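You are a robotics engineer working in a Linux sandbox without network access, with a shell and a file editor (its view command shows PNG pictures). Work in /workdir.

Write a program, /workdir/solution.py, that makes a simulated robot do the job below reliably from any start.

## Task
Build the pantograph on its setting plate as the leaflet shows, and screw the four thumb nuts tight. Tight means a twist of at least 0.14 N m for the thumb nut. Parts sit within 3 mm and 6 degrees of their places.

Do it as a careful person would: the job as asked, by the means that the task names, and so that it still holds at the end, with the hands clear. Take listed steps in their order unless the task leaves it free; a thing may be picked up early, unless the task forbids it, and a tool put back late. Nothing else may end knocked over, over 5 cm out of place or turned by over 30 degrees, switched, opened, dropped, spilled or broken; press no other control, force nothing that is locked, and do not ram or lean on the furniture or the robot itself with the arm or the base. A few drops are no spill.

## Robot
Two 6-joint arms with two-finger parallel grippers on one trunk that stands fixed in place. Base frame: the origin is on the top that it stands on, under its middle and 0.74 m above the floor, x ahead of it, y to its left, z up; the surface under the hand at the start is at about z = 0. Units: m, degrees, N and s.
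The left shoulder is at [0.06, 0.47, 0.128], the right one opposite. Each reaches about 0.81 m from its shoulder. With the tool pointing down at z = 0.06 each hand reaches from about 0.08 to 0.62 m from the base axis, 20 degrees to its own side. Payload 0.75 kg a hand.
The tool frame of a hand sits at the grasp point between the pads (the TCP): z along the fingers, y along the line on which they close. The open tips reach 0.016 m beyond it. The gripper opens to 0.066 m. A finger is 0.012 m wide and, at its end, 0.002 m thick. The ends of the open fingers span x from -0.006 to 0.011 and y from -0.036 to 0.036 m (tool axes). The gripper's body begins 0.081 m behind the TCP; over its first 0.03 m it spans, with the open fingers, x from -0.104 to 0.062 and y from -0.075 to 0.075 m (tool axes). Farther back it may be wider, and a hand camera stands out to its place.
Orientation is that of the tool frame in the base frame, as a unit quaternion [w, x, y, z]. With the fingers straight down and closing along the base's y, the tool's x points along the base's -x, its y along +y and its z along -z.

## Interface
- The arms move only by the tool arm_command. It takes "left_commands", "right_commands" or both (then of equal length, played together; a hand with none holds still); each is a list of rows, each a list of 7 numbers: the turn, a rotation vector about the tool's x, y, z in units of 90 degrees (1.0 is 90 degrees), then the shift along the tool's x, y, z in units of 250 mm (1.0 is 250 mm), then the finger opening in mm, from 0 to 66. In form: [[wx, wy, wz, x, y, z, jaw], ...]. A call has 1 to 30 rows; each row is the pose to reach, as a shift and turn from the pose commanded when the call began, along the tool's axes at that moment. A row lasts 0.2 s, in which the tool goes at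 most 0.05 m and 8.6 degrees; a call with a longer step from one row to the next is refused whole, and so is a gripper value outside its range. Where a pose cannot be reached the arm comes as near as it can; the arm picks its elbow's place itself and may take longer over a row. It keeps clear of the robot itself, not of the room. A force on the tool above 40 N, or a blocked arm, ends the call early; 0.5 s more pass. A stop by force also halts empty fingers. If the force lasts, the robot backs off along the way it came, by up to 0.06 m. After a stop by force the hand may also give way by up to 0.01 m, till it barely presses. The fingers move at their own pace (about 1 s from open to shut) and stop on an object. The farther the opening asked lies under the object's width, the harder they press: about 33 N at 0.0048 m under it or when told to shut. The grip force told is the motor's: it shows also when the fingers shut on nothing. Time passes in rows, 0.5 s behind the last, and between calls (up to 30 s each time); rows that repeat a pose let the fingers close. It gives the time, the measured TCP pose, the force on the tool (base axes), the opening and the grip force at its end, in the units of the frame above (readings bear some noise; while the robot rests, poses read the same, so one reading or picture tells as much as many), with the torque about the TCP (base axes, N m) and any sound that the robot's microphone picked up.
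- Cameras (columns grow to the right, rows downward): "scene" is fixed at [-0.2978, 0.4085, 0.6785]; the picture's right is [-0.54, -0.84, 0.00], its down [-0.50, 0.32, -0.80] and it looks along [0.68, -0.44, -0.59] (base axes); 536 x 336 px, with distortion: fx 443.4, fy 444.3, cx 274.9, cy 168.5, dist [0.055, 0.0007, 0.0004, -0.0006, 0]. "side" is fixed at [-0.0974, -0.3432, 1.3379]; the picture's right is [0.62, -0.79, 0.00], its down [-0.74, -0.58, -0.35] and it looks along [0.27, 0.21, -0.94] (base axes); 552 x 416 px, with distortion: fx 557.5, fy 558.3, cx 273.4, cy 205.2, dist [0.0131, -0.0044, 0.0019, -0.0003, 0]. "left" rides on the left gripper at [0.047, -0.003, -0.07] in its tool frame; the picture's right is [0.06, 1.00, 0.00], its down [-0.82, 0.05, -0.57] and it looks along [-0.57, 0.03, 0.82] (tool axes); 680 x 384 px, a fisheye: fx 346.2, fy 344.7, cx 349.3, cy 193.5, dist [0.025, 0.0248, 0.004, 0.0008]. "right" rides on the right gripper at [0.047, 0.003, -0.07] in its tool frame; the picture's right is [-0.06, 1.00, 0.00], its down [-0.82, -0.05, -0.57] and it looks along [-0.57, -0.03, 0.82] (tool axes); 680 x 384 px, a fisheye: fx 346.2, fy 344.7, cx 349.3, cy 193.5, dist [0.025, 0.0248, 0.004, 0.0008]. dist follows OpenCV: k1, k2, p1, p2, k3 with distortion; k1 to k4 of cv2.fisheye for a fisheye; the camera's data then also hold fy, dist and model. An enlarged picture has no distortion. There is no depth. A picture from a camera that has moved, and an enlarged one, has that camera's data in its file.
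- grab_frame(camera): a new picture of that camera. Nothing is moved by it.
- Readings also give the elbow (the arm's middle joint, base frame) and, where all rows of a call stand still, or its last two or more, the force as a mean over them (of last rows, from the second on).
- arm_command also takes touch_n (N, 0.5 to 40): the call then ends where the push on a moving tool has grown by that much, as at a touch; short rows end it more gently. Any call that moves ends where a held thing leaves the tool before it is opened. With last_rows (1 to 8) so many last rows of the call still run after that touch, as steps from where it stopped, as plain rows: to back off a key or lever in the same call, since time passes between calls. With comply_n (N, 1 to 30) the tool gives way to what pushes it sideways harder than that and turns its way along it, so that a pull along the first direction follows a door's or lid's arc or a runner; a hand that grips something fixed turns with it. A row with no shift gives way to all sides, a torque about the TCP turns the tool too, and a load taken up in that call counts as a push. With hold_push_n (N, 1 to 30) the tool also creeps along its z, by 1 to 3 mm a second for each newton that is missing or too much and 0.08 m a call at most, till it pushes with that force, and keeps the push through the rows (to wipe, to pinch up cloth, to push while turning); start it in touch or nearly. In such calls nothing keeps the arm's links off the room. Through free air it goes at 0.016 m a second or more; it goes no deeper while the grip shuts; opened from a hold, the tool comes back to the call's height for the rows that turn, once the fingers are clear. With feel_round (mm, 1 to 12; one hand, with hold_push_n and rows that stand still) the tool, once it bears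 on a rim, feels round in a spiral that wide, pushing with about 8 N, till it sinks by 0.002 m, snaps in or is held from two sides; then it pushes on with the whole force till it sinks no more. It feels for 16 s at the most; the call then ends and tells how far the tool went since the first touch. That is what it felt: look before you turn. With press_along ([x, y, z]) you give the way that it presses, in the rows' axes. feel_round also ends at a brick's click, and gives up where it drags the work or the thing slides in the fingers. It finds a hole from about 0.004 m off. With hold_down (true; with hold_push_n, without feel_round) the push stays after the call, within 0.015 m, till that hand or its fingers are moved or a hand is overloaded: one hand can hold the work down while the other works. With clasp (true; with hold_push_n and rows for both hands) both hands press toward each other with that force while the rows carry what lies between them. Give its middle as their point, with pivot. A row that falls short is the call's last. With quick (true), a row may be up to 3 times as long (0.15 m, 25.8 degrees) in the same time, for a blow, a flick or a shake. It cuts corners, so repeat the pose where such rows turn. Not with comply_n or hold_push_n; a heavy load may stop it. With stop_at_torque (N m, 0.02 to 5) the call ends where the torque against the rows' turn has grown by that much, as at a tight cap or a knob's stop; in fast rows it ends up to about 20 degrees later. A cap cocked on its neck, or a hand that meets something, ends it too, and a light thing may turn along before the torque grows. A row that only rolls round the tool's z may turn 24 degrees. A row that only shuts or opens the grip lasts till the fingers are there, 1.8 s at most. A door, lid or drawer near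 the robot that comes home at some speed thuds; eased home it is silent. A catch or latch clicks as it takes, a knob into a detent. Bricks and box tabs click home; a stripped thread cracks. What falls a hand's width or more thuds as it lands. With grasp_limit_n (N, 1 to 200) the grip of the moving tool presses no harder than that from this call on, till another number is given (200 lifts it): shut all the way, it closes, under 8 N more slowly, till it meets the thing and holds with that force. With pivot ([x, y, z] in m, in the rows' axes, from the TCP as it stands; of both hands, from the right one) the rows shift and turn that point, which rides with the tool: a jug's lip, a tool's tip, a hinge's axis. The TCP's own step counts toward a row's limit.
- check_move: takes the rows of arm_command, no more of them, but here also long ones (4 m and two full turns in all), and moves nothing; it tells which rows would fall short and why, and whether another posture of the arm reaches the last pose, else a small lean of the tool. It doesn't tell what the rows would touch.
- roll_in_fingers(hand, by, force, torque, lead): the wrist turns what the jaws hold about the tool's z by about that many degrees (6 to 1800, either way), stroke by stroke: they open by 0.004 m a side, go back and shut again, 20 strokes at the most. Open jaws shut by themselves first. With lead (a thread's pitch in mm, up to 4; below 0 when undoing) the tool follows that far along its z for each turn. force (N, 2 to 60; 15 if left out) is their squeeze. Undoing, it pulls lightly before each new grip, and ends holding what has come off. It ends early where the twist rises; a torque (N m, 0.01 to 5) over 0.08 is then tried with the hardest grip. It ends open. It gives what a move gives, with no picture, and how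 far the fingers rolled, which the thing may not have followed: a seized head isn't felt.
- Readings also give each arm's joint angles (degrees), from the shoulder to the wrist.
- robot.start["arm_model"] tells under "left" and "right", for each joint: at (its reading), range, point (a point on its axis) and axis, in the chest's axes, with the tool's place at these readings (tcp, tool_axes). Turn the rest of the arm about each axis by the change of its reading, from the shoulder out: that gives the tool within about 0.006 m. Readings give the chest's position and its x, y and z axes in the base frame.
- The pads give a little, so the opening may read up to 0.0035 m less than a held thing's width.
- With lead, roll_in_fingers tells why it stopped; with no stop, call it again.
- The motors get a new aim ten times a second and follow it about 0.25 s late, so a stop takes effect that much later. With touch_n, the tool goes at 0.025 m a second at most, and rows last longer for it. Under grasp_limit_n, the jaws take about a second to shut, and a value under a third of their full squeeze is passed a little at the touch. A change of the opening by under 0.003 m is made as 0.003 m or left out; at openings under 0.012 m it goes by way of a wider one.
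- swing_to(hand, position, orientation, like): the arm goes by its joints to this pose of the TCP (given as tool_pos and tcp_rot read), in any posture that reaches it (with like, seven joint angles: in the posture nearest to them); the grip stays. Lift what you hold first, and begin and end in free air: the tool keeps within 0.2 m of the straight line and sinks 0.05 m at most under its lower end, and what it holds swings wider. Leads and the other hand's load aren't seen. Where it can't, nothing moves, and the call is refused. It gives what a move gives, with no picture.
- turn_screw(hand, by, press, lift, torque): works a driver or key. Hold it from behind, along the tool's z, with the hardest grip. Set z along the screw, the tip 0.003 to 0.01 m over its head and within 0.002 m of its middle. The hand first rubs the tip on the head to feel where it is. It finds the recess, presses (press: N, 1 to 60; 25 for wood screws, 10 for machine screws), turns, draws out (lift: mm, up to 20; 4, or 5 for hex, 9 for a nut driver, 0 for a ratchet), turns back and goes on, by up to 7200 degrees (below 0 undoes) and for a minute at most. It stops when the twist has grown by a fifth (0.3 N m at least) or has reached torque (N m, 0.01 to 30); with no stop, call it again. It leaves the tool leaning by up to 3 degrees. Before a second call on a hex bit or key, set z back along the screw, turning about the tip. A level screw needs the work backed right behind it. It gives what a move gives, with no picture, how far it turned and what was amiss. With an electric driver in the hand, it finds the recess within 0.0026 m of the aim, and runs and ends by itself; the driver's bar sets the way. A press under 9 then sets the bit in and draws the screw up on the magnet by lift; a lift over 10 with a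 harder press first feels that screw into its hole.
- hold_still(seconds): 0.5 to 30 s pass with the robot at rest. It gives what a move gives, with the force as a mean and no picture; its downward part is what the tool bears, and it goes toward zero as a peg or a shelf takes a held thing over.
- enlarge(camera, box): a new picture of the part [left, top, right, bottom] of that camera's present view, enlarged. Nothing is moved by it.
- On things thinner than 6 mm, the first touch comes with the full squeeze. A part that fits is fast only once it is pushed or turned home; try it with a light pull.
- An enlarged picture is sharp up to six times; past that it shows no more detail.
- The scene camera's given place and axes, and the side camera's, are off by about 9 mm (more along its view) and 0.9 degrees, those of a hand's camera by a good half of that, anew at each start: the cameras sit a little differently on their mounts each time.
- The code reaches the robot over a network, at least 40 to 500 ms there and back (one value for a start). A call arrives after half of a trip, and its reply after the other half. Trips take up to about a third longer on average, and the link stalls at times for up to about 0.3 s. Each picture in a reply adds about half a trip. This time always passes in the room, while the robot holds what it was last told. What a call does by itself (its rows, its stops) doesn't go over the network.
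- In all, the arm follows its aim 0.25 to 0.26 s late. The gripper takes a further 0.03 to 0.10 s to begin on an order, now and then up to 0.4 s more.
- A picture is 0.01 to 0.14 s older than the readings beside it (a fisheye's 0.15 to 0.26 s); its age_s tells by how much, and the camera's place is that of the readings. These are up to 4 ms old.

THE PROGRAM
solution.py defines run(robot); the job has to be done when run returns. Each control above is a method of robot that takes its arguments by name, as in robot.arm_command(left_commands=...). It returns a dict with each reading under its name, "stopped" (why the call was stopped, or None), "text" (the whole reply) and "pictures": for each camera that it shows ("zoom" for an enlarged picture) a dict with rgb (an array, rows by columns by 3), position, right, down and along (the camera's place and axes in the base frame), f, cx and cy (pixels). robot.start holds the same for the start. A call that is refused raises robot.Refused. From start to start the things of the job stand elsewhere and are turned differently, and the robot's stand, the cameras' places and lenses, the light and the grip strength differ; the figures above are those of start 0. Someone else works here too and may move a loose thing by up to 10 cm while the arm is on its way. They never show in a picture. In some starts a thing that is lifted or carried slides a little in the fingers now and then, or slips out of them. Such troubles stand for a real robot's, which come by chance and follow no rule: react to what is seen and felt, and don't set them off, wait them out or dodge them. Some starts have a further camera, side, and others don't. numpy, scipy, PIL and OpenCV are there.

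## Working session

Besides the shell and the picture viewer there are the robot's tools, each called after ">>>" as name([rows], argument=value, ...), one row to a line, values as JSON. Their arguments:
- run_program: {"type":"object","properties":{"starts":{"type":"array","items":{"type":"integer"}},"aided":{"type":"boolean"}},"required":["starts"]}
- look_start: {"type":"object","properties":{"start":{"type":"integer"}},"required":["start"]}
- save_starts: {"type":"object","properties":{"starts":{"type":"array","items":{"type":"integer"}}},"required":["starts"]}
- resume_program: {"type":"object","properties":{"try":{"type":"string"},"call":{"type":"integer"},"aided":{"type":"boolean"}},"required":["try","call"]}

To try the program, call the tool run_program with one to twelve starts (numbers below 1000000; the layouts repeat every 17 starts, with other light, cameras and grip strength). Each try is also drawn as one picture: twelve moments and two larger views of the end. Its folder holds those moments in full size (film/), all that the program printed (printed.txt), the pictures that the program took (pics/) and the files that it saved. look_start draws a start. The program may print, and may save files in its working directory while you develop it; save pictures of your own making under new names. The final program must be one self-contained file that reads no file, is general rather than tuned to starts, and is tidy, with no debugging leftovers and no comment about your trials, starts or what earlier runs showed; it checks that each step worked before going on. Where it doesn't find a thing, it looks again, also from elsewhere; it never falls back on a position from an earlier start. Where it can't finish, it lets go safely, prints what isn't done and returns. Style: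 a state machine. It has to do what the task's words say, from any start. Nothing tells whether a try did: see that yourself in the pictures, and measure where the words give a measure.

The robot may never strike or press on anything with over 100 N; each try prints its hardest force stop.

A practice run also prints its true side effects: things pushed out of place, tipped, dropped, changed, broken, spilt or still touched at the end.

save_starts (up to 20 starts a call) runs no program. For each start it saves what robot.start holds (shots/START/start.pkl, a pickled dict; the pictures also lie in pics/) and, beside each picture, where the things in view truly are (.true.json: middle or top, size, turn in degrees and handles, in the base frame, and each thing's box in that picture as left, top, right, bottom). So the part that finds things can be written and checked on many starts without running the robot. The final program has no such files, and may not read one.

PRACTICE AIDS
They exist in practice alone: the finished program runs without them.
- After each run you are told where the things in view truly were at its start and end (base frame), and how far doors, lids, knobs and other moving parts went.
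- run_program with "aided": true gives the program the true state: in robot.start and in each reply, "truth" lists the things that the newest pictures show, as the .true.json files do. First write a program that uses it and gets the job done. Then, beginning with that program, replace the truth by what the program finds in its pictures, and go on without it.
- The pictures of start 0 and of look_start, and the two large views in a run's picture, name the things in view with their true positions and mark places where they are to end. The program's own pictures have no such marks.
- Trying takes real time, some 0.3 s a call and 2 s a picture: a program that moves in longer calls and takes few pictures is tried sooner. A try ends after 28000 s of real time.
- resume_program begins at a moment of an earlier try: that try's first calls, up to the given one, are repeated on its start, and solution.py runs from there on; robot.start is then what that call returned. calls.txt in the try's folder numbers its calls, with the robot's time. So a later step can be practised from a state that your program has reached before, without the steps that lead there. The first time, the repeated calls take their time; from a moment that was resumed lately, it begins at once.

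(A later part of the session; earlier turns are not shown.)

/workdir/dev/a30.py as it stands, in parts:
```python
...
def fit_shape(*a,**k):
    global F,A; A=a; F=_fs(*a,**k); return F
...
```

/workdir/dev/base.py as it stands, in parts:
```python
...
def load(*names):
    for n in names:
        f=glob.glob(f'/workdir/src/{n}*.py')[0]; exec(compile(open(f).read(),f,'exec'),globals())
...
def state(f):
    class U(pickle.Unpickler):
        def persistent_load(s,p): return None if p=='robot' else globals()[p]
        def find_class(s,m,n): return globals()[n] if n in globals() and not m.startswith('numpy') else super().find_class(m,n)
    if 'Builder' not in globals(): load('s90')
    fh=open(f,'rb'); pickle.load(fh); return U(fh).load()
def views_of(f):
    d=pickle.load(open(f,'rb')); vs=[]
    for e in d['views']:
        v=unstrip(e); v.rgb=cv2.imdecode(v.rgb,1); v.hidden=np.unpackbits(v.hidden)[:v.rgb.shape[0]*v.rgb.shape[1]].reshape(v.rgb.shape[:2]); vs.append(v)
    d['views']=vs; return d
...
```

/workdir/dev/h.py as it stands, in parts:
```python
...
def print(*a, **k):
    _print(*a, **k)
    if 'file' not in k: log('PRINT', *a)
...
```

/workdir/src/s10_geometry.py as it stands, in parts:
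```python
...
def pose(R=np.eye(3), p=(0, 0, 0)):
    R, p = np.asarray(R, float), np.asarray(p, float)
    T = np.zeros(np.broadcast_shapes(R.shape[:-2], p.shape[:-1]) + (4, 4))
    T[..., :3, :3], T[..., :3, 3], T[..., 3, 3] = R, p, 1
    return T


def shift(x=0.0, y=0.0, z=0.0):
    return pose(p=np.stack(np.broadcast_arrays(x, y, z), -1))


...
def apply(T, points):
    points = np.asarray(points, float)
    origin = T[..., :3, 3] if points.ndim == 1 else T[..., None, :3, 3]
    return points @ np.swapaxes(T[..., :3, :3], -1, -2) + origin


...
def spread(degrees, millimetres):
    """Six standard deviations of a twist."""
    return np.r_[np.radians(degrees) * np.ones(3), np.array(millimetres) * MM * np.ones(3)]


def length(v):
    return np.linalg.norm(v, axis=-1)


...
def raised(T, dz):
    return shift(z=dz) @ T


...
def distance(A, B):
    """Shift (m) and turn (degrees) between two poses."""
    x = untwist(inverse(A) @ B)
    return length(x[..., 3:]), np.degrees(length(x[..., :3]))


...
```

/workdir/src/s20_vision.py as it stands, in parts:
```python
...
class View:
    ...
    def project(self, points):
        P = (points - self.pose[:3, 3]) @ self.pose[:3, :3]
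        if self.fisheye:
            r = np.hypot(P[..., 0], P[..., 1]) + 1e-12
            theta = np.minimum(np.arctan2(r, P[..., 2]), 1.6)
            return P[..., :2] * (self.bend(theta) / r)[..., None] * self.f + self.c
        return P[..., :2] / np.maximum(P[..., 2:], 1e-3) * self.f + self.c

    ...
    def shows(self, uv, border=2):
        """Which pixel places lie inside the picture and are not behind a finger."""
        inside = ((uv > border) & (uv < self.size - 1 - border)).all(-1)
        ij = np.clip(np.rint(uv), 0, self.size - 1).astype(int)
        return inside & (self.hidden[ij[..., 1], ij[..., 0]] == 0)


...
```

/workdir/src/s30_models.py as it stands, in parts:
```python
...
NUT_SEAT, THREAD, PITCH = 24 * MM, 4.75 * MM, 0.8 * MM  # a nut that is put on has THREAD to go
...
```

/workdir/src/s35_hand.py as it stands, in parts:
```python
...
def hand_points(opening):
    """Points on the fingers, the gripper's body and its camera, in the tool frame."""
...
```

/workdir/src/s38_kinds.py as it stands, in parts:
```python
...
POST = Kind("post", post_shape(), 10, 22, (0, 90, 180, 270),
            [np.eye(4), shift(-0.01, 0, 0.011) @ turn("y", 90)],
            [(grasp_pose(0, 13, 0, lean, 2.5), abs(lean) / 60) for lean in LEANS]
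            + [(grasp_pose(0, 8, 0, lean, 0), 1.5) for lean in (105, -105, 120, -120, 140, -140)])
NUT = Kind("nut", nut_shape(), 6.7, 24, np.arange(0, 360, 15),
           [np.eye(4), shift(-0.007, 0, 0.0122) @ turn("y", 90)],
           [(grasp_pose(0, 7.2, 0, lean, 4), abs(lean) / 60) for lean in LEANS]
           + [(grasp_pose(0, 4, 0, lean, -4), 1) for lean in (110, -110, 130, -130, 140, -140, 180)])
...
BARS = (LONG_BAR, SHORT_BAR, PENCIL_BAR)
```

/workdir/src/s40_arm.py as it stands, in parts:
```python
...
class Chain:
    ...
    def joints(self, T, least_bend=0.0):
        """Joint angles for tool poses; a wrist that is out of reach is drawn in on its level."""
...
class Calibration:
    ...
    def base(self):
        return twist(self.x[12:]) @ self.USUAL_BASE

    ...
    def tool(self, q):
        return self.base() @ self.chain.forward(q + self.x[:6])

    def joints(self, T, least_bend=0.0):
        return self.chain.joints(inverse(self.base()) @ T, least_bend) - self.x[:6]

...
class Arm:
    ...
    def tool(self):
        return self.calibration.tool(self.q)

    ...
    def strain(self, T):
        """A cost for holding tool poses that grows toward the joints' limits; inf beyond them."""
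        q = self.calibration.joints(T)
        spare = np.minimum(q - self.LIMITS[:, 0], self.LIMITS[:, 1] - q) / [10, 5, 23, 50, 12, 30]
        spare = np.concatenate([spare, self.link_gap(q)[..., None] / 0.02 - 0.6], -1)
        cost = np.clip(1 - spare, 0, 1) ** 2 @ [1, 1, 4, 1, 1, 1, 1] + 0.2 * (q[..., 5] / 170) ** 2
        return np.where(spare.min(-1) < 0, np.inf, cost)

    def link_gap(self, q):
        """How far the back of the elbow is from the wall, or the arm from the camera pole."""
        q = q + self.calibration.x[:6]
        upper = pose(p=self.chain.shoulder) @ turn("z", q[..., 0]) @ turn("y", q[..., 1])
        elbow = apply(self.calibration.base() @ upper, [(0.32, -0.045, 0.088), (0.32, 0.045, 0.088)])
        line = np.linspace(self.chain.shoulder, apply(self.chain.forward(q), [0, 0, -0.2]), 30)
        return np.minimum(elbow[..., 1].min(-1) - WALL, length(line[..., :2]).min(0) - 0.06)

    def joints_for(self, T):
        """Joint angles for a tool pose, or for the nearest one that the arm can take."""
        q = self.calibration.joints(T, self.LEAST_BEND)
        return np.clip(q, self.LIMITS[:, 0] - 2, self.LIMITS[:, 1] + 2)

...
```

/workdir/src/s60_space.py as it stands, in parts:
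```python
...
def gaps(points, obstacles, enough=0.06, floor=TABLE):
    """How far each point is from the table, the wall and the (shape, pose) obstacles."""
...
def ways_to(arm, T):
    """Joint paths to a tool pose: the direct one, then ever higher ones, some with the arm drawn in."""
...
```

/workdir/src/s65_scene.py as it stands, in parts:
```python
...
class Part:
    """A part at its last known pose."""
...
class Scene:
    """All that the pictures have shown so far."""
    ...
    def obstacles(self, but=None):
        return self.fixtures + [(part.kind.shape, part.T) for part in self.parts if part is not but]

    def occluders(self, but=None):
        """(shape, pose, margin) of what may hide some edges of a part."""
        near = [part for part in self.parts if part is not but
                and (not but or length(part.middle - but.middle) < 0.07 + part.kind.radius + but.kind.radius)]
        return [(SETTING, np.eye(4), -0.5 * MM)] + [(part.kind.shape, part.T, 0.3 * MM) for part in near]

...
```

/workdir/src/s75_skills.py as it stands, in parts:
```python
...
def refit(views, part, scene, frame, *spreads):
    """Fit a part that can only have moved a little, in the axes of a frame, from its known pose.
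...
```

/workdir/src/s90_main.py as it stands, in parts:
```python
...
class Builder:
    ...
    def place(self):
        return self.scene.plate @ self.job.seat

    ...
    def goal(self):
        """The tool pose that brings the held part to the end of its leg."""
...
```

```bash
cd /workdir; cat sm; ./sm 046 190
```

```text
#!/usr/bin/env python3
# short summary of dev logs: ./sm PREFIX
import sys,glob,re
pre=sys.argv[1] if len(sys.argv)>1 else sorted(glob.glob('/workdir/runs/*'))[-1].split('/')[-1][:3]
for d in sorted(glob.glob(f'/workdir/runs/{pre}*')):
    print('==',d.split('/')[-1]); out=[]; job=None; line=''
    try: L=open(d+'/log.txt').read().split('\n')
    except OSError: continue
    for l in L:
        m=re.match(r'\[ *(\d+) #(\d+)\] (.*)',l)
        if not m: continue
        t,c,r=m.groups(); w=r.split()
        m2=re.match(r'(\w+) (.*) (left|right) w ',r)
        if m2 and not r.startswith('PRINT'):
            st,j,a=m2.groups()
            if j!=job: out.append(line); job=j; line=f'#{c} {j}:'
            line+={'inspect':' I','pick':' P','carry':'','seat':' S','verify':' V','choose':'','search':f' search#{c}','set_down':' down','reach_nut':' R','run_down':'.','turn_nut':'.','turn_back':'','leave_nut':'','tighten':'T','recover':'','survey':f' survey#{c}'}.get(st,' '+st); state=st
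        elif w[0]=='PRINT': line+=f' <#{c} '+' '.join(w[1:])[:75]+'>'
        elif w[0] in('SOUND','REFUSED'): line+=f' <#{c} {r[:60]}>'
        elif w[0] in('locate','fit_bar') or (w[0]=='refit' and (state=='verify' or float(w[w.index('sup')+1])<.65)): line+=w[w.index('sup')+1][1:]
        elif w[0]=='plan': line+=' '+w[w.index('part')-1][0]+w[w.index('lean')+1]
        elif w[0]=='sink' and state=='seat': line+='s'
        elif w[0]=='draw': line+='('+w[-1].split('/')[0]+')'
        elif w[0]=='end;': line+=f' END {t}s'
    print('\n'.join(x[:int(sys.argv[2]) if len(sys.argv)>2 else 420] for x in out[1:]+[line]))
== 046_start221
#0 : find_plate survey#48
#58 post B: I.82 r10 P Ss V.76
#93 post A: I.77 r10 P Ss V.79
#136 post C: I.80 r0 P Ss V.73
#172 post D: I.79 r30 P Ss V.70
#205 long bar: I.91 l0 P Ss V.91
#247 short bar D-C: I.97 l18 P Ss V.95
#287 short bar A-D: I.91 l1 P Ss V.92
#331 pencil bar: I.90 l0 P down I.94 r4 P Ss V.87
#403 nut C: I.85 r0 P Ss V.83 R........(58:0.28) V.80
#519 nut B: I.88 r10 P Ss V.86 R..64.... R...(48:0.32) V.83
#684 nut D: I.87 r17 P Ss V.76 R........(85:0.32) V.69
#820 nut A: I.88 r10 P Ss V.87 R........(72:0.30) V.77 retire <#948 The pantograph is built and its nuts are tight.> END 1409s
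== 046_start239
#0 : find_plate survey#48
#64 post B: I.72 r5 P Ss V.73
#102 post A: I.80 r10 P Ss V.79
#146 post C: I.76 r0 P Ss V.70
#182 post D: I.77 r40 P.64 down I.84 l0 P Ss V.70
#257 long bar: I.97 l0 P Ss V.97
#295 short bar D-C: I.95 l10 P Ss V.99
#334 short bar A-D: I.99 l1 P Ss V.93
#373 pencil bar: I.89 l0 P down I.89 r4 P Ss V.94
#444 nut C: I.89 r0 P Ss V.76 R........(52:0.29) V.81
#568 nut B: I.91 r5 P Ss V.71 R........(71:0.30) V.79
#723 nut D: I.99 r0 P Ss V.85 R........(97:0.29) V.80
#848 nut A: I.90 r20 P Sss V.79 R........(78:0.29) V.81 retire <#1008 The pantograph is built and its nuts are tight.> END 1864s
== 046_start242
#0 : find_plate survey#48
#59 post B: I.74 r20 P Sss V.73
#109 post A: I.87 r40 P <#126 carry: no free way for the right arm> lower I search#132 I.77 r30 P Ss V.76
#173 post C: I.76 r30 P down I.69 r50 P Sss V.68
#258 post D: I.74 r0 P Sss V.73
#308 long bar: I.93 l0 P Ss V.85
#352 short bar D-C: I.91 l0 P Ss V.84
#394 short bar A-D: I.93 l0 P Ss V.76
#435 pencil bar: I.88 l0 P down I.88 r4 P Ss V.79
#512 nut C: I.94 r37 P Ss V.88 R........(14:0.28) V.82
#638 nut B: I.91 r4 P Ss V.88 R........(38:0.28) V.88
#801 nut D: I.96 r0 P Ss V.85 R........(79:0.28) V.70
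#961 nut A: I.95 r20 P Ss V.87 R........(69:0.28) V.78 retire <#1088 The pantograph is built and its nuts are tight.> END 1590s
== 046_start243
#0 : find_plate survey#49
#73 post B: I.85 r20 P Ss V.68
#109 post A: I search#111 I.74 r20 P S <#133 seat: the post cannot be put there as it is held> put_away down I.85 l0 P Ss V.67
#182 post C: I.79 r0 P Ss V.77
#222 post D: I.75 r40 P.63 down I.81 l0 P Ss V.69
#292 long bar: I.98 l0 P Ss V.90
#337 short bar D-C: I.96 l0 P Ss V.87
#375 short bar A-D: I.95 l0 P Ss V.90
#418 pencil bar: I.96 l18 P Ss V.91
#460 nut C: I.91 r0 P Ss V.85 R........(55:0.29) V.80
#603 nut B: I.96 r20 P Ss V.81 R........(52:0.28) V.83
#761 nut D: I.88 r0 P Ss V.71 R........(67:0.29) V.80
#881 nut A: I.96 r20 P Ss V.76 R........(41:0.28) V.76 retire <#1004 The pantograph is built and its nuts are tight.> END 1570s
== 046_start250
#0 : find_plate survey#48
#61 post B: I.84 r20 P Sss V.79
#112 post A: I.83 r20 P Ss V.81
#149 post C: I.85 r0 P Ss V.79
#185 post D: I.76 r0 P Ss V.80
#222 long bar: I.98 l0 P Ss V.93
#262 short bar D-C: I.97 l5 P Ss V.93
#301 short bar A-D: I.89 l1 P Ss V.93
#340 pencil bar: I.98 l1 P down I.85 r4 P Ss V.85
#415 nut C: I.95 r0 P Ss V.73 R........(64:0.34) V.78
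#546 nut B: I.94 r20 P Ssss V.83 R.... R........(58:0.20).(25:0.30) V.87
#794 nut D: I.93 r0 P Ss V.73 R........(44:0.28) V.59
#941 nut A: I.90 r20 P Ss V.82 R........(47:0.30) V.77 retire <#1061 The pantograph is built and its nuts are tight.> END 1593s
== 046_start252
#0 : find_plate survey#48
#78 post B: I.84 r20 P Ss V.76
#116 post A: I.73 r20 P Ss V.78
#152 post C: I.75 r0 P Ss V.70
#190 post D: search#190 I.88 l0 P Ss V.70
#235 long bar: I.99 l1 P Ss V.89
#272 short bar D-C: I.99 l0 P Ss V.88
#311 short bar A-D: I.99 l1 P Ss V.90
#349 pencil bar: I.91 l0 P <#369 carry: the left arm stopped: stopped in row 5 (left hand): the held thing l> search#371 I.88 l7 P down I.80 r4 P Ss V.83
#447 nut C: I.89 r0 P Ss V.88 R........(76:0.31) V.80
#584 nut B: I.91 r20 P Ss V.92 R........(42:0.29) V.87
#734 nut D: I.91 r0 P Ss V.75 R........(100:0.28) V.65
#883 nut A: I.97 r20 P Ss V.82 R........(43:0.31) V.85 retire <#1001 The pantograph is built and its nuts are tight.> END 1564s
```

```bash
cd /workdir && awk -F'[#\\]]' '$2>=109 && $2<=175' runs/046_start242/log.txt | cut -c1-190; echo; awk -F'[#\\]]' '$2>=109 && $2<=150' runs/046_start243/log.txt | cut -c1-190; echo;  awk -F'[#\\]]' '$2>=349 && $2<=385' runs/046_start252/log.txt | cut -c1-190
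```

```text
[  178 #109]   plate at seat [-0.39 -0.25 -0.08] [-0.04  0.03 -0.17]
[  178 #109]   refit post sup 0.73 n 279 moved [0.34 0.21 0.03] [ 0.35  0.23 -0.41]
[  178 #109] choose post B right w 65.9
[  178 #109] inspect post A right w 65.9
[  186 #114]   locate post sup 0.87 n 283 at [-173.49 -196.98   -9.7 ] tilt 91.9 gap 0.1
[  186 #114]   plan post A right part [-165.46 -202.93  -10.  ] [-82.81 -41.73  41.73] lean 40 to [-270.  120.  -21.] [ 0.  0. 30.]
[  186 #114] pick post A right w 65.9
[  195 #117]   refit post sup 0.73 n 140 moved [-0.17  0.15  0.05] [ 0.11  0.09 -0.01]
[  199 #121]   settle -0.4,1.7,1.8 0.3,0.8,0.2 j2 101 rot [ 0.19  0.19 -0.24] F [0.2, 1.0, 2.8]
[  202 #124]   sink 0.3,-0.2,7.3 0.1,-0.8,3.6 -0.1,-0.7,-0.0 j2 102 rot [-0.19  0.33 -0.15] F [-0.8, -0.1, 3.6]
[  204 #126] carry post A right w 20.7
[  204 #126] PRINT carry: no free way for the right arm
[  204 #126] recover post A right w 20.7
[  204 #126] lower post A right w 20.7
[  207 #128]   sink 0.0,0.2,32.1 -0.1,1.8,31.0 j2 101 rot [ 0.56  0.08 -0.05] F [-0.7, 0.2, 0.0]
[  207 #128]   letgo [-166.39 -278.37   25.25]
[  209 #130] choose post A right w 33.7
[  209 #130] inspect post A right w 33.7
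[  212 #132] search post A right w 65.9
[  212 #132]      pencil bar [-12.21 282.26  14.42] tilt 1 
[  212 #132]      long bar [ -0.09 330.22  14.05] tilt 1 
[  212 #132]      short bar [ -0.16 235.5   14.07] tilt 1 
[  212 #132]      short bar [ -0.03 378.41  13.44] tilt 0 
[  212 #132]      nut [  56.33 -412.24  -14.5 ] tilt 4 
[  212 #132]      nut [ 146.99 -311.93  -15.53] tilt 24 
[  212 #132]      post [83.31  0.14  3.95] tilt 0 post B
[  212 #132]      post [-170.75 -136.26  -11.41] tilt 94 
[  212 #132]      nut [-159.64 -353.42  -14.36] tilt 48 
[  212 #132]      post [ 144.96 -407.37  -10.34] tilt 113 
[  212 #132]      nut [-158.12 -304.67  -13.53] tilt 32 
[  212 #132]      post [-167.13 -214.65  -10.82] tilt 2 
[  212 #132] choose post A right w 65.9
[  212 #132] inspect post A right w 65.9
[  223 #138]   locate post sup 0.77 n 362 at [-167.62 -214.98   -9.84] tilt 0.3 gap 1.1
[  223 #138]   plan post A right part [-167.62 -214.98  -21.  ] [  -0.     -0.   -115.94] lean 30 FINAL
[  223 #138] pick post A right w 65.9
[  230 #141]   refit post sup 0.76 n 127 moved [0.4  0.05 0.05] [-0.02 -0.05  1.06]
[  234 #145]   settle 0.4,1.4,1.2 -0.0,0.2,0.6 j2 113 rot [0.15 0.35 0.02] F [-1.2, 0.2, 3.4]
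[  236 #148]   sink -0.2,-0.2,7.9 -0.9,-0.6,4.3 -0.9,-0.8,0.2 j2 114 rot [-0.05  0.63  0.06] F [-0.8, 1.0, 3.5]
[  239 #150] carry post A right w 20.7
[  249 #153] seat post A right w 20.7
[  249 #154]   refit post sup 0.83 n 95 moved [ 0.23  0.1  -0.68] [0.5  0.16 0.33]
[  249 #155]   plate at seat [-0.2  -0.32 -0.06] [-0.02 -0.   -0.05]
[  254 #159]   settle 1.0,-0.8,1.5 0.1,-0.3,0.4 j2 47 rot [0.14 0.08 0.  ] F [-0.2, -1.3, 3.3]
[  259 #165]   sink 0.3,-0.8,6.7 0.4,0.1,3.8 0.2,0.5,1.0 0.4,0.6,1.0 0.4,0.6,0.9 0.4,0.6,0.9 j2 48 rot [ 0.2  -0.02  0.06] F [1.0, -0.8, 9.9]
[  259 #166]   refit post sup 0.88 n 95 moved [ 0.14 -0.11 -0.28] [ 0.29 -0.2   0.25]
[  259 #166]   letgo [0.16 0.6  1.25]
[  262 #168] verify post A right w 33.7
[  264 #170]   plate at seat [-0.05  0.08  0.05] [-0.01  0.04 -0.15]
[  270 #173]   plate at seat [-0.03 -0.11  0.02] [-0.04  0.07 -0.08]
[  270 #173]   refit post sup 0.76 n 277 moved [-0.35  0.15  0.01] [ 0.09 -0.38 -0.22]
[  270 #173] choose post A right w 65.9
[  270 #173] inspect post C right w 65.9

[  199 #109]   plate at seat [-0.11  0.56  0.17] [ 0.04 -0.09  0.02]
[  199 #109]   refit post sup 0.68 n 280 moved [-0.53 -0.56  0.2 ] [-0.62  0.32  0.46]
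[  199 #109] choose post B right w 65.8
[  199 #109] inspect post A right w 65.8
[  202 #111] search post A right w 65.8
[  202 #111]      long bar [ -0.9  330.54  13.09] tilt 1 
[  202 #111]      pencil bar [-12.87 282.51  12.88] tilt 1 
[  202 #111]      short bar [ -0.64 235.42  12.84] tilt 1 
[  202 #111]      short bar [ -1.05 378.77  12.88] tilt 0 
[  202 #111]      nut [-241.42 -273.84  -11.55] tilt 1 
[  202 #111]      nut [  67.75 -251.83   -1.33] tilt 9 
[  202 #111]      post [ 116.47 -261.9    -2.  ] tilt 27 
[  202 #111]      post [ -14.3  -428.23  -11.45] tilt 80 
[  202 #111]      nut [-195.6  -346.37  -13.48] tilt 6 
[  202 #111]      post [83.25  0.1   4.37] tilt 1 post B
[  202 #111]      nut [ 120.26 -354.96   -4.91] tilt 22 
[  202 #111]      post [  64.01 -371.81   -1.72] tilt 1 
[  202 #111] choose post A right w 65.8
[  202 #111] inspect post A right w 65.8
[  212 #117]   locate post sup 0.74 n 361 at [  65.01 -371.76   -0.48] tilt 0.2 gap 1.5
[  212 #117]   plan post A right part [  65.01 -371.76  -12.  ] [ -0.     0.   -31.36] lean 20 FINAL
[  212 #117] pick post A right w 65.8
[  218 #119]   refit post sup 0.78 n 153 moved [0.31 0.56 0.15] [-0.06  0.03 -1.07]
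[  222 #123]   settle 1.4,-0.5,2.3 0.3,-0.1,0.9 j2 115 rot [ 0.02 -0.04 -0.44] F [0.8, -0.6, 3.8]
[  225 #127]   sink 0.8,-0.2,8.4 0.6,-0.2,4.7 -0.2,-0.1,1.1 0.2,-0.1,-0.9 j2 116 rot [ 0.05 -0.06 -0.13] F [1.6, 0.1, 3.9]
[  228 #129] carry post A right w 20.9
[  233 #131] seat post A right w 20.9
[  233 #132]   refit post sup 0.69 n 111 moved [-0.1   0.3  -0.62] [-0.04  1.01 -0.08]
[  233 #133]   plate at seat [ 0.2   0.14 -0.15] [-0.04 -0.02 -0.14]
[  233 #133] PRINT seat: the post cannot be put there as it is held
[  233 #133] recover post A right w 20.9
[  233 #133] put_away post A right w 20.9
[  235 #134] carry post A right w 20.9
[  238 #135] set_down post A right w 20.9
[  238 #136]   refit post sup 0.77 n 111 moved [ 0.    0.02 -0.01] [ 0.07 -0.01 -0.03]
[  240 #138]   settle 0.8,-0.2,2.4 j2 38 rot [ 0.18 -0.16 -0.15] F [1.0, 1.2, 3.2]
[  243 #142]   sink 0.3,0.2,7.2 0.3,0.1,3.4 0.5,-0.1,0.8 0.5,-0.1,0.3 j2 39 rot [ 0.1  -0.26  0.03] F [-0.8, -7.2, 4.2]
[  243 #142]   letgo [-233.88   62.63    3.59]
[  247 #144] choose post A right w 33.9
[  247 #144] inspect post A right w 33.9
[  252 #149]   locate post sup 0.85 n 355 at [-229.93  140.7   -12.39] tilt 0.9 gap -1.6
[  252 #149]   plan post A left part [-229.93  140.7   -21.  ] [ -0.     0.   -89.89] lean 0 FINAL
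[  252 #149] pick post A right w 65.8

[  533 #349]   plate at seat [ 0.47 -0.56  0.18] [-0.18 -0.01 -0.02]
[  533 #349]   refit short bar sup 0.90 n 229 moved [-1.2  -0.38 -0.3 ] [-0.44 -0.06  0.07]
[  533 #349] choose short bar A-D left w 65.9
[  533 #349] inspect pencil bar left w 65.9
[  546 #355]   fit_bar pencil bar sup 0.91 n 478 [-56.15 292.83   9.43] [-0.5  -0.26  2.32] -> [-56.26 293.14   9.44] [-0.08 -0.11  2.31]
[  546 #355]   plan pencil bar left part [-56.26 293.14   9.44] [-0.08 -0.11  2.31] lean 0 to [-230.    60.   -12.9] [ -2.95  -2.95 -89.96]
[  546 #355] pick pencil bar left w 65.9
[  554 #358]   refit pencil bar sup 0.96 n 184 moved [0.91 0.1  0.13] [-0.   -0.15 -0.11]
[  558 #362]   settle 1.1,-1.1,1.6 0.1,0.1,0.8 j2 121 rot [-0.23  0.05 -0.03] F [0.9, -0.7, 4.0]
[  562 #366]   sink 0.0,-0.2,8.3 0.5,-0.4,5.1 0.2,0.3,1.1 0.1,0.2,-0.5 j2 122 rot [-0.27  0.07  0.02] F [1.0, -0.5, 5.5]
[  564 #368] carry pencil bar left w 16.9
[  566 #369] PRINT carry: the left arm stopped: stopped in row 5 (left hand): the held thing left the tool; the commanded pose is now the measured one
[  566 #369] recover pencil bar left w 0.0
[  569 #371] search pencil bar left w 30.1
[  574 #375]      long bar [ 0.05 74.4  13.74] tilt 1 long bar
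[  574 #375]      short bar [-41.19 -38.19  13.72] tilt 1 short bar D-C
[  574 #375]      short bar [-40.79  38.02  20.38] tilt 0 short bar A-D
[  574 #375]      nut [  37.6  -373.28   -6.11] tilt 8 
[  574 #375]      nut [ -70.35 -291.03   -5.94] tilt 17 
[  574 #375]      nut [ -39.92 -232.41   -5.67] tilt 29 
[  574 #375]      nut [ -55.61 -360.57   -5.79] tilt 16 
[  574 #375]      post [83.98 -0.88  4.85] tilt 0 post B
[  574 #375]      post [ 0.75 74.39  4.26] tilt 1 post A
[  574 #375]      post [  0.4  -75.51   4.28] tilt 0 post C
[  574 #375]      post [-83.28  -0.55   4.18] tilt 0 post D
[  574 #375]      pencil bar [-65.51 268.8    8.95] tilt 12 
[  574 #375] choose pencil bar left w 65.0
[  574 #375] inspect pencil bar left w 65.0
[  582 #379]   fit_bar pencil bar sup 0.88 n 478 [-64.79 268.74   5.53] [ -0.71 -11.87  -2.38] -> [-64.9  268.41   5.8 ] [ -0.13 -11.93  -2.18]
[  582 #379]   plan pencil bar left part [-64.9  268.41   5.8 ] [ -0.13 -11.93  -2.18] lean 7 to [-230.    60.   -12.9] [ -2.95  -2.95 -89.96]
[  582 #379] pick pencil bar left w 65.0
[  592 #382]   refit pencil bar sup 0.94 n 151 moved [-0.14  0.24 -0.03] [ 0.03  0.05 -0.14]
[  594 #384]   settle 0.1,-0.7,2.2 j2 116 rot [-0.29 -0.37 -0.23] F [0.6, -0.2, 4.0]
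```

```bash
cd /workdir && awk -F'[#\\]]' '$2>=565 && $2<=794' runs/046_start250/log.txt | grep -v -E "turn_back|turn_nut" | cut -c1-175; H=330 ./mont runs/046_start250/o0941_verify_refit.jpg runs/046_start252/o0883_verify_refit.jpg
```

```text
[  857 #565] carry nut B right w 23.3
[  864 #567] seat nut B right w 23.3
[  864 #568]   refit nut sup 0.88 n 76 moved [-0.07  0.34 -0.14] [0.01 0.37 0.03]
[  864 #569]   plate at seat [-0.04 -0.38  0.19] [-0.   -0.08 -0.03]
[  868 #573]   settle 0.6,-0.8,1.3 0.1,-0.2,0.3 j2 40 rot [-0.02 -0.07 -0.02] F [1.0, 2.0, 3.0]
[  871 #576]   sink -0.5,0.8,5.5 -0.6,1.7,4.6 0.5,2.1,4.5 j2 41 rot [ 0.51 -0.32  0.28] F [2.6, 5.3, 11.1]
[  871 #577]   refit nut sup 0.86 n 77 moved [-0.13  0.06  0.19] [0.01 0.42 0.01]
[  872 #579]   refit nut sup 0.86 n 77 moved [ 0.13 -0.04 -0.22] [-0.06 -0.23 -0.02]
[  872 #580]   plate at seat [-0.09  0.1  -0.35] [ 0.07 -0.02 -0.15]
[  879 #586]   settle -0.7,-0.2,1.9 0.6,-1.0,0.3 0.2,0.3,-0.0 j2 39 rot [ 0.04  0.01 -0.22] F [1.5, 1.5, 3.5]
[  881 #589]   sink 0.3,1.1,5.3 1.2,1.6,5.2 1.7,1.9,5.0 j2 40 rot [ 0.32 -0.79  0.06] F [4.6, 5.7, 12.6]
[  881 #590]   refit nut sup 0.93 n 76 moved [ 0.19  0.01 -0.35] [-0.1   0.01 -0.03]
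[  883 #592]   refit nut sup 0.95 n 74 moved [ 0.16 -0.05 -0.26] [-0.04 -0.45 -0.02]
[  883 #593]   plate at seat [-0.36 -0.13 -0.37] [ 0.05 -0.04  0.01]
[  887 #597]   settle 0.5,-0.7,2.0 0.5,0.3,0.9 j2 40 rot [-0.05  0.02 -0.02] F [0.0, 0.9, 3.2]
[  891 #601]   sink -0.4,-0.2,4.9 0.1,0.3,2.8 0.4,0.3,2.7 0.9,0.4,2.5 j2 42 rot [ 0.13 -0.66  0.23] F [2.0, 5.2, 13.3]
[  891 #602]   refit nut sup 0.93 n 75 moved [ 0.12 -0.03 -0.11] [-0.01  0.1  -0.  ]
[  891 #602]   letgo [2.69 0.46 2.68]
[  894 #604] verify nut B right w 36.3
[  899 #607]   plate at seat [-1.06 -0.46  0.16] [ 0.   -0.11 -0.15]
[  904 #610]   plate at seat [-0.16  0.32  0.33] [-0.09 -0.06 -0.02]
[  904 #610]   refit nut sup 0.83 n 186 moved [0.97 0.18 0.63] [ 0.24 -3.04 -0.01]
[  904 #610] reach_nut nut B right w 65.1
[  918 #615]   refit nut sup 0.81 n 93 moved [-0.89 -0.04  0.14] [-0.04  0.25 -0.  ]
[  922 #619]   settle 0.0,0.4,2.6 0.1,-0.4,1.2 j2 22 rot [-0.33 -0.25  0.36] F [1.7, -2.6, 3.6]
[  926 #624]   sink -0.0,0.1,13.0 0.4,-0.4,9.9 0.1,-0.3,5.5 0.1,-0.4,2.0 -0.4,0.4,-2.7 j2 26 rot [0.07 0.01 0.37] F [2.9, -3.8, 3.3]
[  932 #629]   stroke (5.2) 4.1 | (3.0) 2.8 3.0 [-0.3  0.4] lean 4.5 j2 26 screwed 0.00
[  936 #635]   refit nut sup 0.88 n 93 moved [-0.08 -0.37  0.19] [ 0.37  0.3  -0.  ]
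[  945 #638]   roll [ 0.5 -0.2  8.3] -> [-0.1 -0.3  6.8] by 308  w 23.7 23.7 g 17.6 Mz 0.01 0.01 
[  947 #640]   stroke (3.0) 19.2 19.2 17.5 8.2 8.7 | (8.7) 8.3 (6.8) 6.9 [0.4 0.4] lean 4.6 j2 26 screwed 0.68
[  956 #647]   refit nut sup 0.91 n 93 moved [0.49 0.07 0.23] [ 0.22  0.22 -0.  ]
[  965 #650]   roll [-0.4 -0.5  7.7] -> [-1.7  0.8  6. ] by 308  w 23.7 21.8 g 17.2 Mz -0.01 0.03 
[  968 #652]   stroke (6.9) 24.8 25.8 18.3 13.4 7.8 8.0 | (8.3) 7.7 (6.0) 5.8 [-1.   0.3] lean 4.6 j2 26 screwed 1.37
[  977 #659]   refit nut sup 0.86 n 93 moved [ 0.48 -0.1   0.28] [0.23 0.16 0.  ]
[  985 #662]   roll [-1.2 -0.8  8.2] -> [-1.6  0.2  7.2] by 308  w 21.8 21.8 g 17.0 Mz 0.0 0.03 
[  988 #664]   stroke (7.2) 22.7 25.1 17.7 11.7 6.9 7.8 | (8.4) 8.2 (7.2) 7.7 [-1.3 -0.1] lean 4.7 j2 26 screwed 2.05
[  997 #671]   refit nut sup 0.88 n 93 moved [-0.07  0.44  0.17] [0.21 0.12 0.  ]
[  997 #671] leave_nut nut B left w 35.9
[  999 #672] reach_nut nut B left w 35.9
[ 1000 #674]   refit nut sup 0.87 n 93 moved [-0.34 -0.27  0.05] [-0.01  0.19 -0.  ]
[ 1004 #678]   settle 0.1,0.0,2.7 -0.0,0.0,1.5 j2 22 rot [-0.18 -0.09  0.22] F [0.9, -2.4, 3.3]
[ 1009 #683]   sink -0.2,0.3,13.2 0.3,-0.3,10.2 -0.1,0.1,4.4 0.4,-0.3,2.7 0.3,-0.2,0.1 j2 25 rot [-0.03  0.08  0.28] F [3.1, -2.7, 3.2]
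[ 1014 #688]   stroke (6.4) 21.4 27.1 18.5 15.1 6.9 8.3 (6.9) 8.0 | (10.2) 10.3 10.0 [ 0.2 -0. ] lean 4.4 j2 24 screwed 2.05
[ 1020 #696]   refit nut sup 0.87 n 93 moved [-0.16 -0.04  0.21] [ 0.27  0.12 -0.  ]
[ 1025 #700]   stroke (8.3) 19.9 21.2 13.5 12.4 10.4 3.0 2.6 | (2.6) 2.2 2.1 [-0.  -0.6] lean 4.2 j2 24 screwed 2.05
[ 1030 #706]   refit nut sup 0.85 n 93 moved [0.01 0.2  0.2 ] [ 0.26  0.08 -0.  ]
[ 1038 #709]   roll [ 0.7 -1.2  7.3] -> [-0.5 -1.1  4.3] by 308  w 21.8 21.8 g 18.2 Mz -0.03 0.02 
[ 1040 #711]   stroke (0.9) 11.6 14.5 8.5 6.6 5.9 | (7.3) 7.3 (4.3) 4.3 [ 1.3 -0.1] lean 3.9 j2 23 screwed 2.73
[ 1048 #717]   refit nut sup 0.87 n 93 moved [-0.4  -0.54  0.12] [0.26 0.18 0.  ]
[ 1056 #720]   roll [ 0.4 -0.6  5.7] -> [ 1.1 -1.   3.7] by 307  w 21.8 21.8 g 18.0 Mz 0.01 0.07 
[ 1058 #722]   stroke (4.3) 17.4 23.4 13.2 4.4 5.6 | (5.9) 5.7 (3.7) 3.4 [ 0.1 -0.1] lean 4.1 j2 24 screwed 3.42
[ 1067 #728]   refit nut sup 0.86 n 93 moved [0.46 0.16 0.23] [ 0.42  0.14 -0.  ]
[ 1075 #731]   roll [ 0.4 -1.8  6.3] -> [ 0.5 -0.6  3.9] by 308  w 21.8 21.8 g 17.5 Mz 0.05 0.03 
[ 1077 #733]   stroke (2.9) 15.6 18.2 12.0 6.2 8.0 | (6.9) 6.3 (3.9) 3.8 [ 0.7 -0.4] lean 4.0 j2 23 screwed 4.10
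[ 1085 #739]   refit nut sup 0.85 n 93 moved [-0.1   0.09  0.19] [0.36 0.11 0.  ]
[ 1092 #742]   roll [ 0.4 -1.1  4.4] -> [-0.2 -0.3  2.4] by 251  w 21.8 21.8 g 18.1 Mz -0.03 -0.01 
[ 1094 #744]   stroke (3.8) 11.5 18.1 10.5 4.5 4.6 | (4.6) 4.4 (2.4) 3.6 [ 0.5 -0.4] lean 4.0 j2 24 screwed 4.66
[ 1104 #752]   refit nut sup 0.89 n 93 moved [ 0.04 -0.15  0.09] [ 0.43  0.17 -0.  ]
[ 1108 #756]   stroke (1.7) 11.1 16.6 8.9 8.6 7.4 1.1 1.1 | (1.1) 1.1 0.9 [-0.3  0.1] lean 3.9 j2 24 screwed 4.66
[ 1112 #761]   refit nut sup 0.86 n 93 moved [ 0.29 -0.1   0.22] [ 0.48  0.26 -0.  ]
[ 1121 #770]   draw [ 0.5 -0.1  5.7] -> [-1.9 -1.3  4.5] w 21.8 11:0.03/5.7 23:0.08/5.7 32:0.20/5.7 36:0.12/5.2 43:0.14/5.2 50:0.11/4.8 58:0.20/4.5
[ 1124 #772]   stroke (0.9) 9.6 9.6 6.5 5.9 | (5.9) 5.7 (4.5) 4.5 [0.4 0.3] lean 4.1 j2 24 screwed 4.75
[ 1129 #778]   refit nut sup 0.87 n 93 moved [-0.13  0.05  0.17] [0.56 0.22 0.  ]
[ 1137 #786]   draw [-0.3 -1.7  4.4] -> [-0.6 -2.1  3.7] w 21.8 11:0.16/4.2 16:0.24/3.9 18:0.25/3.9 21:0.27/3.9 23:0.26/3.8 25:0.30/3.7
[ 1139 #788]   stroke (4.5) 17.9 19.5 11.7 5.0 4.9 | (4.7) 4.4 (3.7) 3.7 [-0.1 -1.1] lean 3.9 j2 23 screwed 4.75
[ 1139 #788] leave_nut nut B left w 35.5
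[ 1140 #789] verify nut B left w 35.5
[ 1142 #791]   plate at seat [-1.07 -0.76  0.83] [-0.05 -0.26 -0.33]
[ 1149 #794]   plate at seat [-0.78  0.44  0.73] [-0.13 -0.11 -0.22]
[ 1149 #794]   refit nut sup 0.87 n 186 moved [-0.51 -0.53 -0.18] [-0.18  1.98 -0.05]
[ 1149 #794] choose nut B left w 65.9
[ 1149 #794] inspect nut D left w 65.9
```

View /workdir/tmp/a.png

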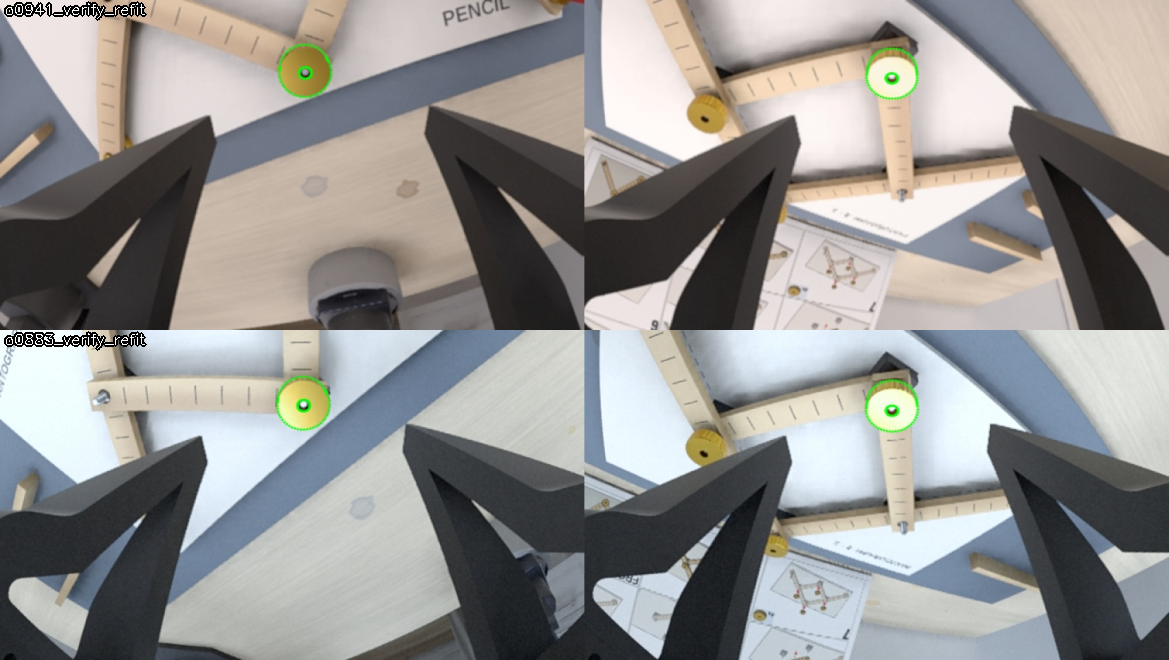

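```bash
cd /workdir && cat > dev/a33.py <<'EOF'
exec(open('/workdir/dev/base.py').read())
K={k.name:k for k in (POST,NUT)+BARS}
pos=[];neg=[]
for f in sorted(glob.glob('runs/04[456]_*/v*_verify.pkl')):
    d=pickle.load(open(f,'rb'))
    if d['kind']!='nut': continue
    d=views_of(f); sc=Scene()
    for n,T,j in d['parts']:
        p=Part(K[n],T); p.job=j; sc.parts.append(p)
    me=min([p for p in sc.parts if p.kind is NUT],key=lambda p:length(p.T[:3,3]-d['T'][:3,3]))
    s=[fit_shape([v],NUT.shape,d['fit'],(4,3,3),sc.occluders(me),(d['fit'],np.eye(4),spread(1,.7))).support for v in d['views']]
    pos.append((np.mean(s),max(s)))
    for j in 'ABCD':
        if any(p.job=='nut '+j for p in sc.parts): continue
        post=[p for p in sc.parts if p.job=='post '+j][0]
        p=Part(NUT,shift(*post.T[:2,3],NUT_SEAT+THREAD))
        vs=[v for v in d['views'] if v.shows(v.project(p.points)).all() and length(v.pose[:3,3]-p.middle)<.21]
        for v in vs:
            fit=refit([v],p,sc,p.T,spread(3,2)); neg.append((fit.support,distance(fit.T,p.T)[0]*1e3))
pos=np.array(pos);neg=np.array(neg)
print(len(pos),np.sort(pos[:,0])[:12],np.sort(pos[:,1])[:12]); print(len(neg),neg[np.argsort(-neg[:,0])[:12]].T)
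b=state(glob.glob('runs/046_start243/state_0129_carry.pkl')[0])
a=b.arm; tools=b.place@POST.likes@b.grip
print(a.calibration.joints(tools), a.link_gap(a.calibration.joints(tools)), a.strain(tools))
EOF
time python3 dev/a33.py
```

```text
111 [0.58 0.63 0.65 0.67 0.67 0.68 0.68 0.69 0.69 0.69 0.69 0.7 ] [0.65 0.68 0.7  0.71 0.71 0.72 0.72 0.75 0.75 0.76 0.76 0.76]
68 [[0.43 0.42 0.42 0.41 0.4  0.39 0.39 0.39 0.38 0.38 0.37 0.37]
 [5.86 5.66 7.38 5.12 5.03 5.64 7.04 7.35 7.74 5.51 7.67 6.18]]
[[  71.02   -9.4     0.27  -17.32   91.96   69.11]
 [  61.81  -25.77   32.54   11.67   65.75  -30.88]
 [  59.36   -9.43    0.27   19.37  108.62 -116.19]
 [  67.43   -9.42    0.27   -7.19  117.1   154.69]] [0.15 0.22 0.23 0.18] [ inf 0.02  inf  inf]
real	0m12.841s
user	0m12.379s
sys	0m0.284s
```

```bash
cd /workdir && cat > dev/a34.py <<'EOF'
exec(open('/workdir/dev/base.py').read())
for f in ('0131_seat','0133_recover'):
  b=state(glob.glob(f'runs/046_start243/state_{f}.pkl')[0])
  a=b.arm; tools=b.place@POST.likes@b.grip
  print(a.calibration.joints(tools), a.strain(tools), b.grip[:3,3]*1e3)
  h=hand_points(POST.width)
  for sh,T in b.scene.obstacles(b.part):
    g=gaps(apply(tools[1],h),[(sh,T)],.03)
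    if g.min()<.02: print(T[:3,3]*1e3, g.min()*1e3, h[g.argmin()]*1e3, apply(tools[1],h)[g.argmin()]*1e3)
b=state(glob.glob('runs/046_start242/state_0126_carry.pkl')[0]); a=b.arm
T=raised(b.goal(),.025); print(a.q, a.joints_for(T))
obs=b.scene.obstacles(b.part); hand=hand_points(max(a.width,a.jaw))
for path in ways_to(a,T):
    tools=a.calibration.tool(path)
    print(len(path), [round(gaps(apply(tools,hand),[o]).min()*1e3) for o in obs[:3]], 'link %.0f'%(a.link_gap(path).min()*1e3), end=' | ')
EOF
python3 dev/a34.py
```

```text
[[  71.02   -9.4     0.27  -17.32   91.96   69.11]
 [  61.81  -25.77   32.54   11.67   65.75  -30.88]
 [  59.36   -9.43    0.27   19.37  108.62 -116.19]
 [  67.43   -9.42    0.27   -7.19  117.1   154.69]] [ inf 0.02  inf  inf] [-4.02  0.   23.55]
[0. 0. 0.] -0.258297971947128 [ 8.3 13.  16. ] [-13.14  69.14  -0.26]
[[  71.26   -9.2     0.27  -18.29   91.68   69.56]
 [  61.6   -26.63   34.58   12.35   63.82  -31.31]
 [  59.06   -9.21    0.27   20.34  108.97 -115.96]
 [  67.48   -9.2     0.27   -7.52  117.95  154.81]] [ inf 0.01  inf  inf] [-4.07 -0.3  22.87]
[0. 0. 0.] -1.190862171685205 [ 8.3 13.  16. ] [-12.52  69.07  -1.19]
[-331.94  -31.85  -21.17] 19.809137828314796 [ 8.3 13.  16. ] [-12.52  69.07  -1.19]
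[198.49   0.31 -21.  ] 19.809137828314796 [ 8.3 13.  16. ] [-12.52  69.07  -1.19]
[ -0.91 330.59   9.59] 19.809137828314796 [ 8.3 13.  16. ] [-12.52  69.07  -1.19]
[-12.87 282.54   9.38] 19.809137828314796 [ 8.3 13.  16. ] [-12.52  69.07  -1.19]
[ -0.7  235.43   9.34] 19.809137828314796 [ 8.3 13.  16. ] [-12.52  69.07  -1.19]
[ -1.05 378.78   9.38] 19.809137828314796 [ 8.3 13.  16. ] [-12.52  69.07  -1.19]
[-241.39 -273.93  -18.24] 19.809137828314796 [ 8.3 13.  16. ] [-12.52  69.07  -1.19]
[  67.05 -251.09   -7.95] 19.809137828314796 [ 8.3 13.  16. ] [-12.52  69.07  -1.19]
[ 120.34 -259.55  -10.92] 19.809137828314796 [ 8.3 13.  16. ] [-12.52  69.07  -1.19]
[ -18.05 -419.11  -13.14] 19.809137828314796 [ 8.3 13.  16. ] [-12.52  69.07  -1.19]
[-194.95 -346.26  -20.15] 19.809137828314796 [ 8.3 13.  16. ] [-12.52  69.07  -1.19]
[83.34 -0.63 -5.86] 19.809137828314796 [ 8.3 13.  16. ] [-12.52  69.07  -1.19]
[ 122.58 -354.02  -11.13] 19.809137828314796 [ 8.3 13.  16. ] [-12.52  69.07  -1.19]
[ 89.44 -60.74 100.77 -31.74  78.42 -40.45] [ 78.14 -41.55  72.99  64.33  35.57 -90.29]
18 [-22, -30, -22] link 45 | 21 [5, -21, 5] link 44 | 20 [-5, -25, -5] link 45 | 22 [26, -23, 26] link 45 | 23 [30, -25, 30] link 50 | 23 [30, -21, 30] link 50 | 25 [30, -17, 30] link 50 | 23 [2, -20, 2] link 33 | 24 [-35, -35, -35] link 26 | 22 [20, -22, 20] link 44 | 20 [4, -25, 4] link 44 | 24 [30, -24, 30] link 45 | 25 [30, -27, 30] link 49 | 25 [30, -21, 30] link 49 | 27 [30, -18, 30] link 49 | 25 [30, -20, 30] link 33 | 26 [-1, -19, -1] link 26 | 24 [30, -25, 30] link 43 | 21 [15, -22, 15] link 43 | 27 [30, -24, 30] link 45 | 29 [30, -27, 30] link 47 | 29 [30, -23, 30] link 47 | 31 [30, -20, 30] link 47 | 29 [30, -21, 30] link 33 | 30 [30, -16, 30] link 26 | 
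```

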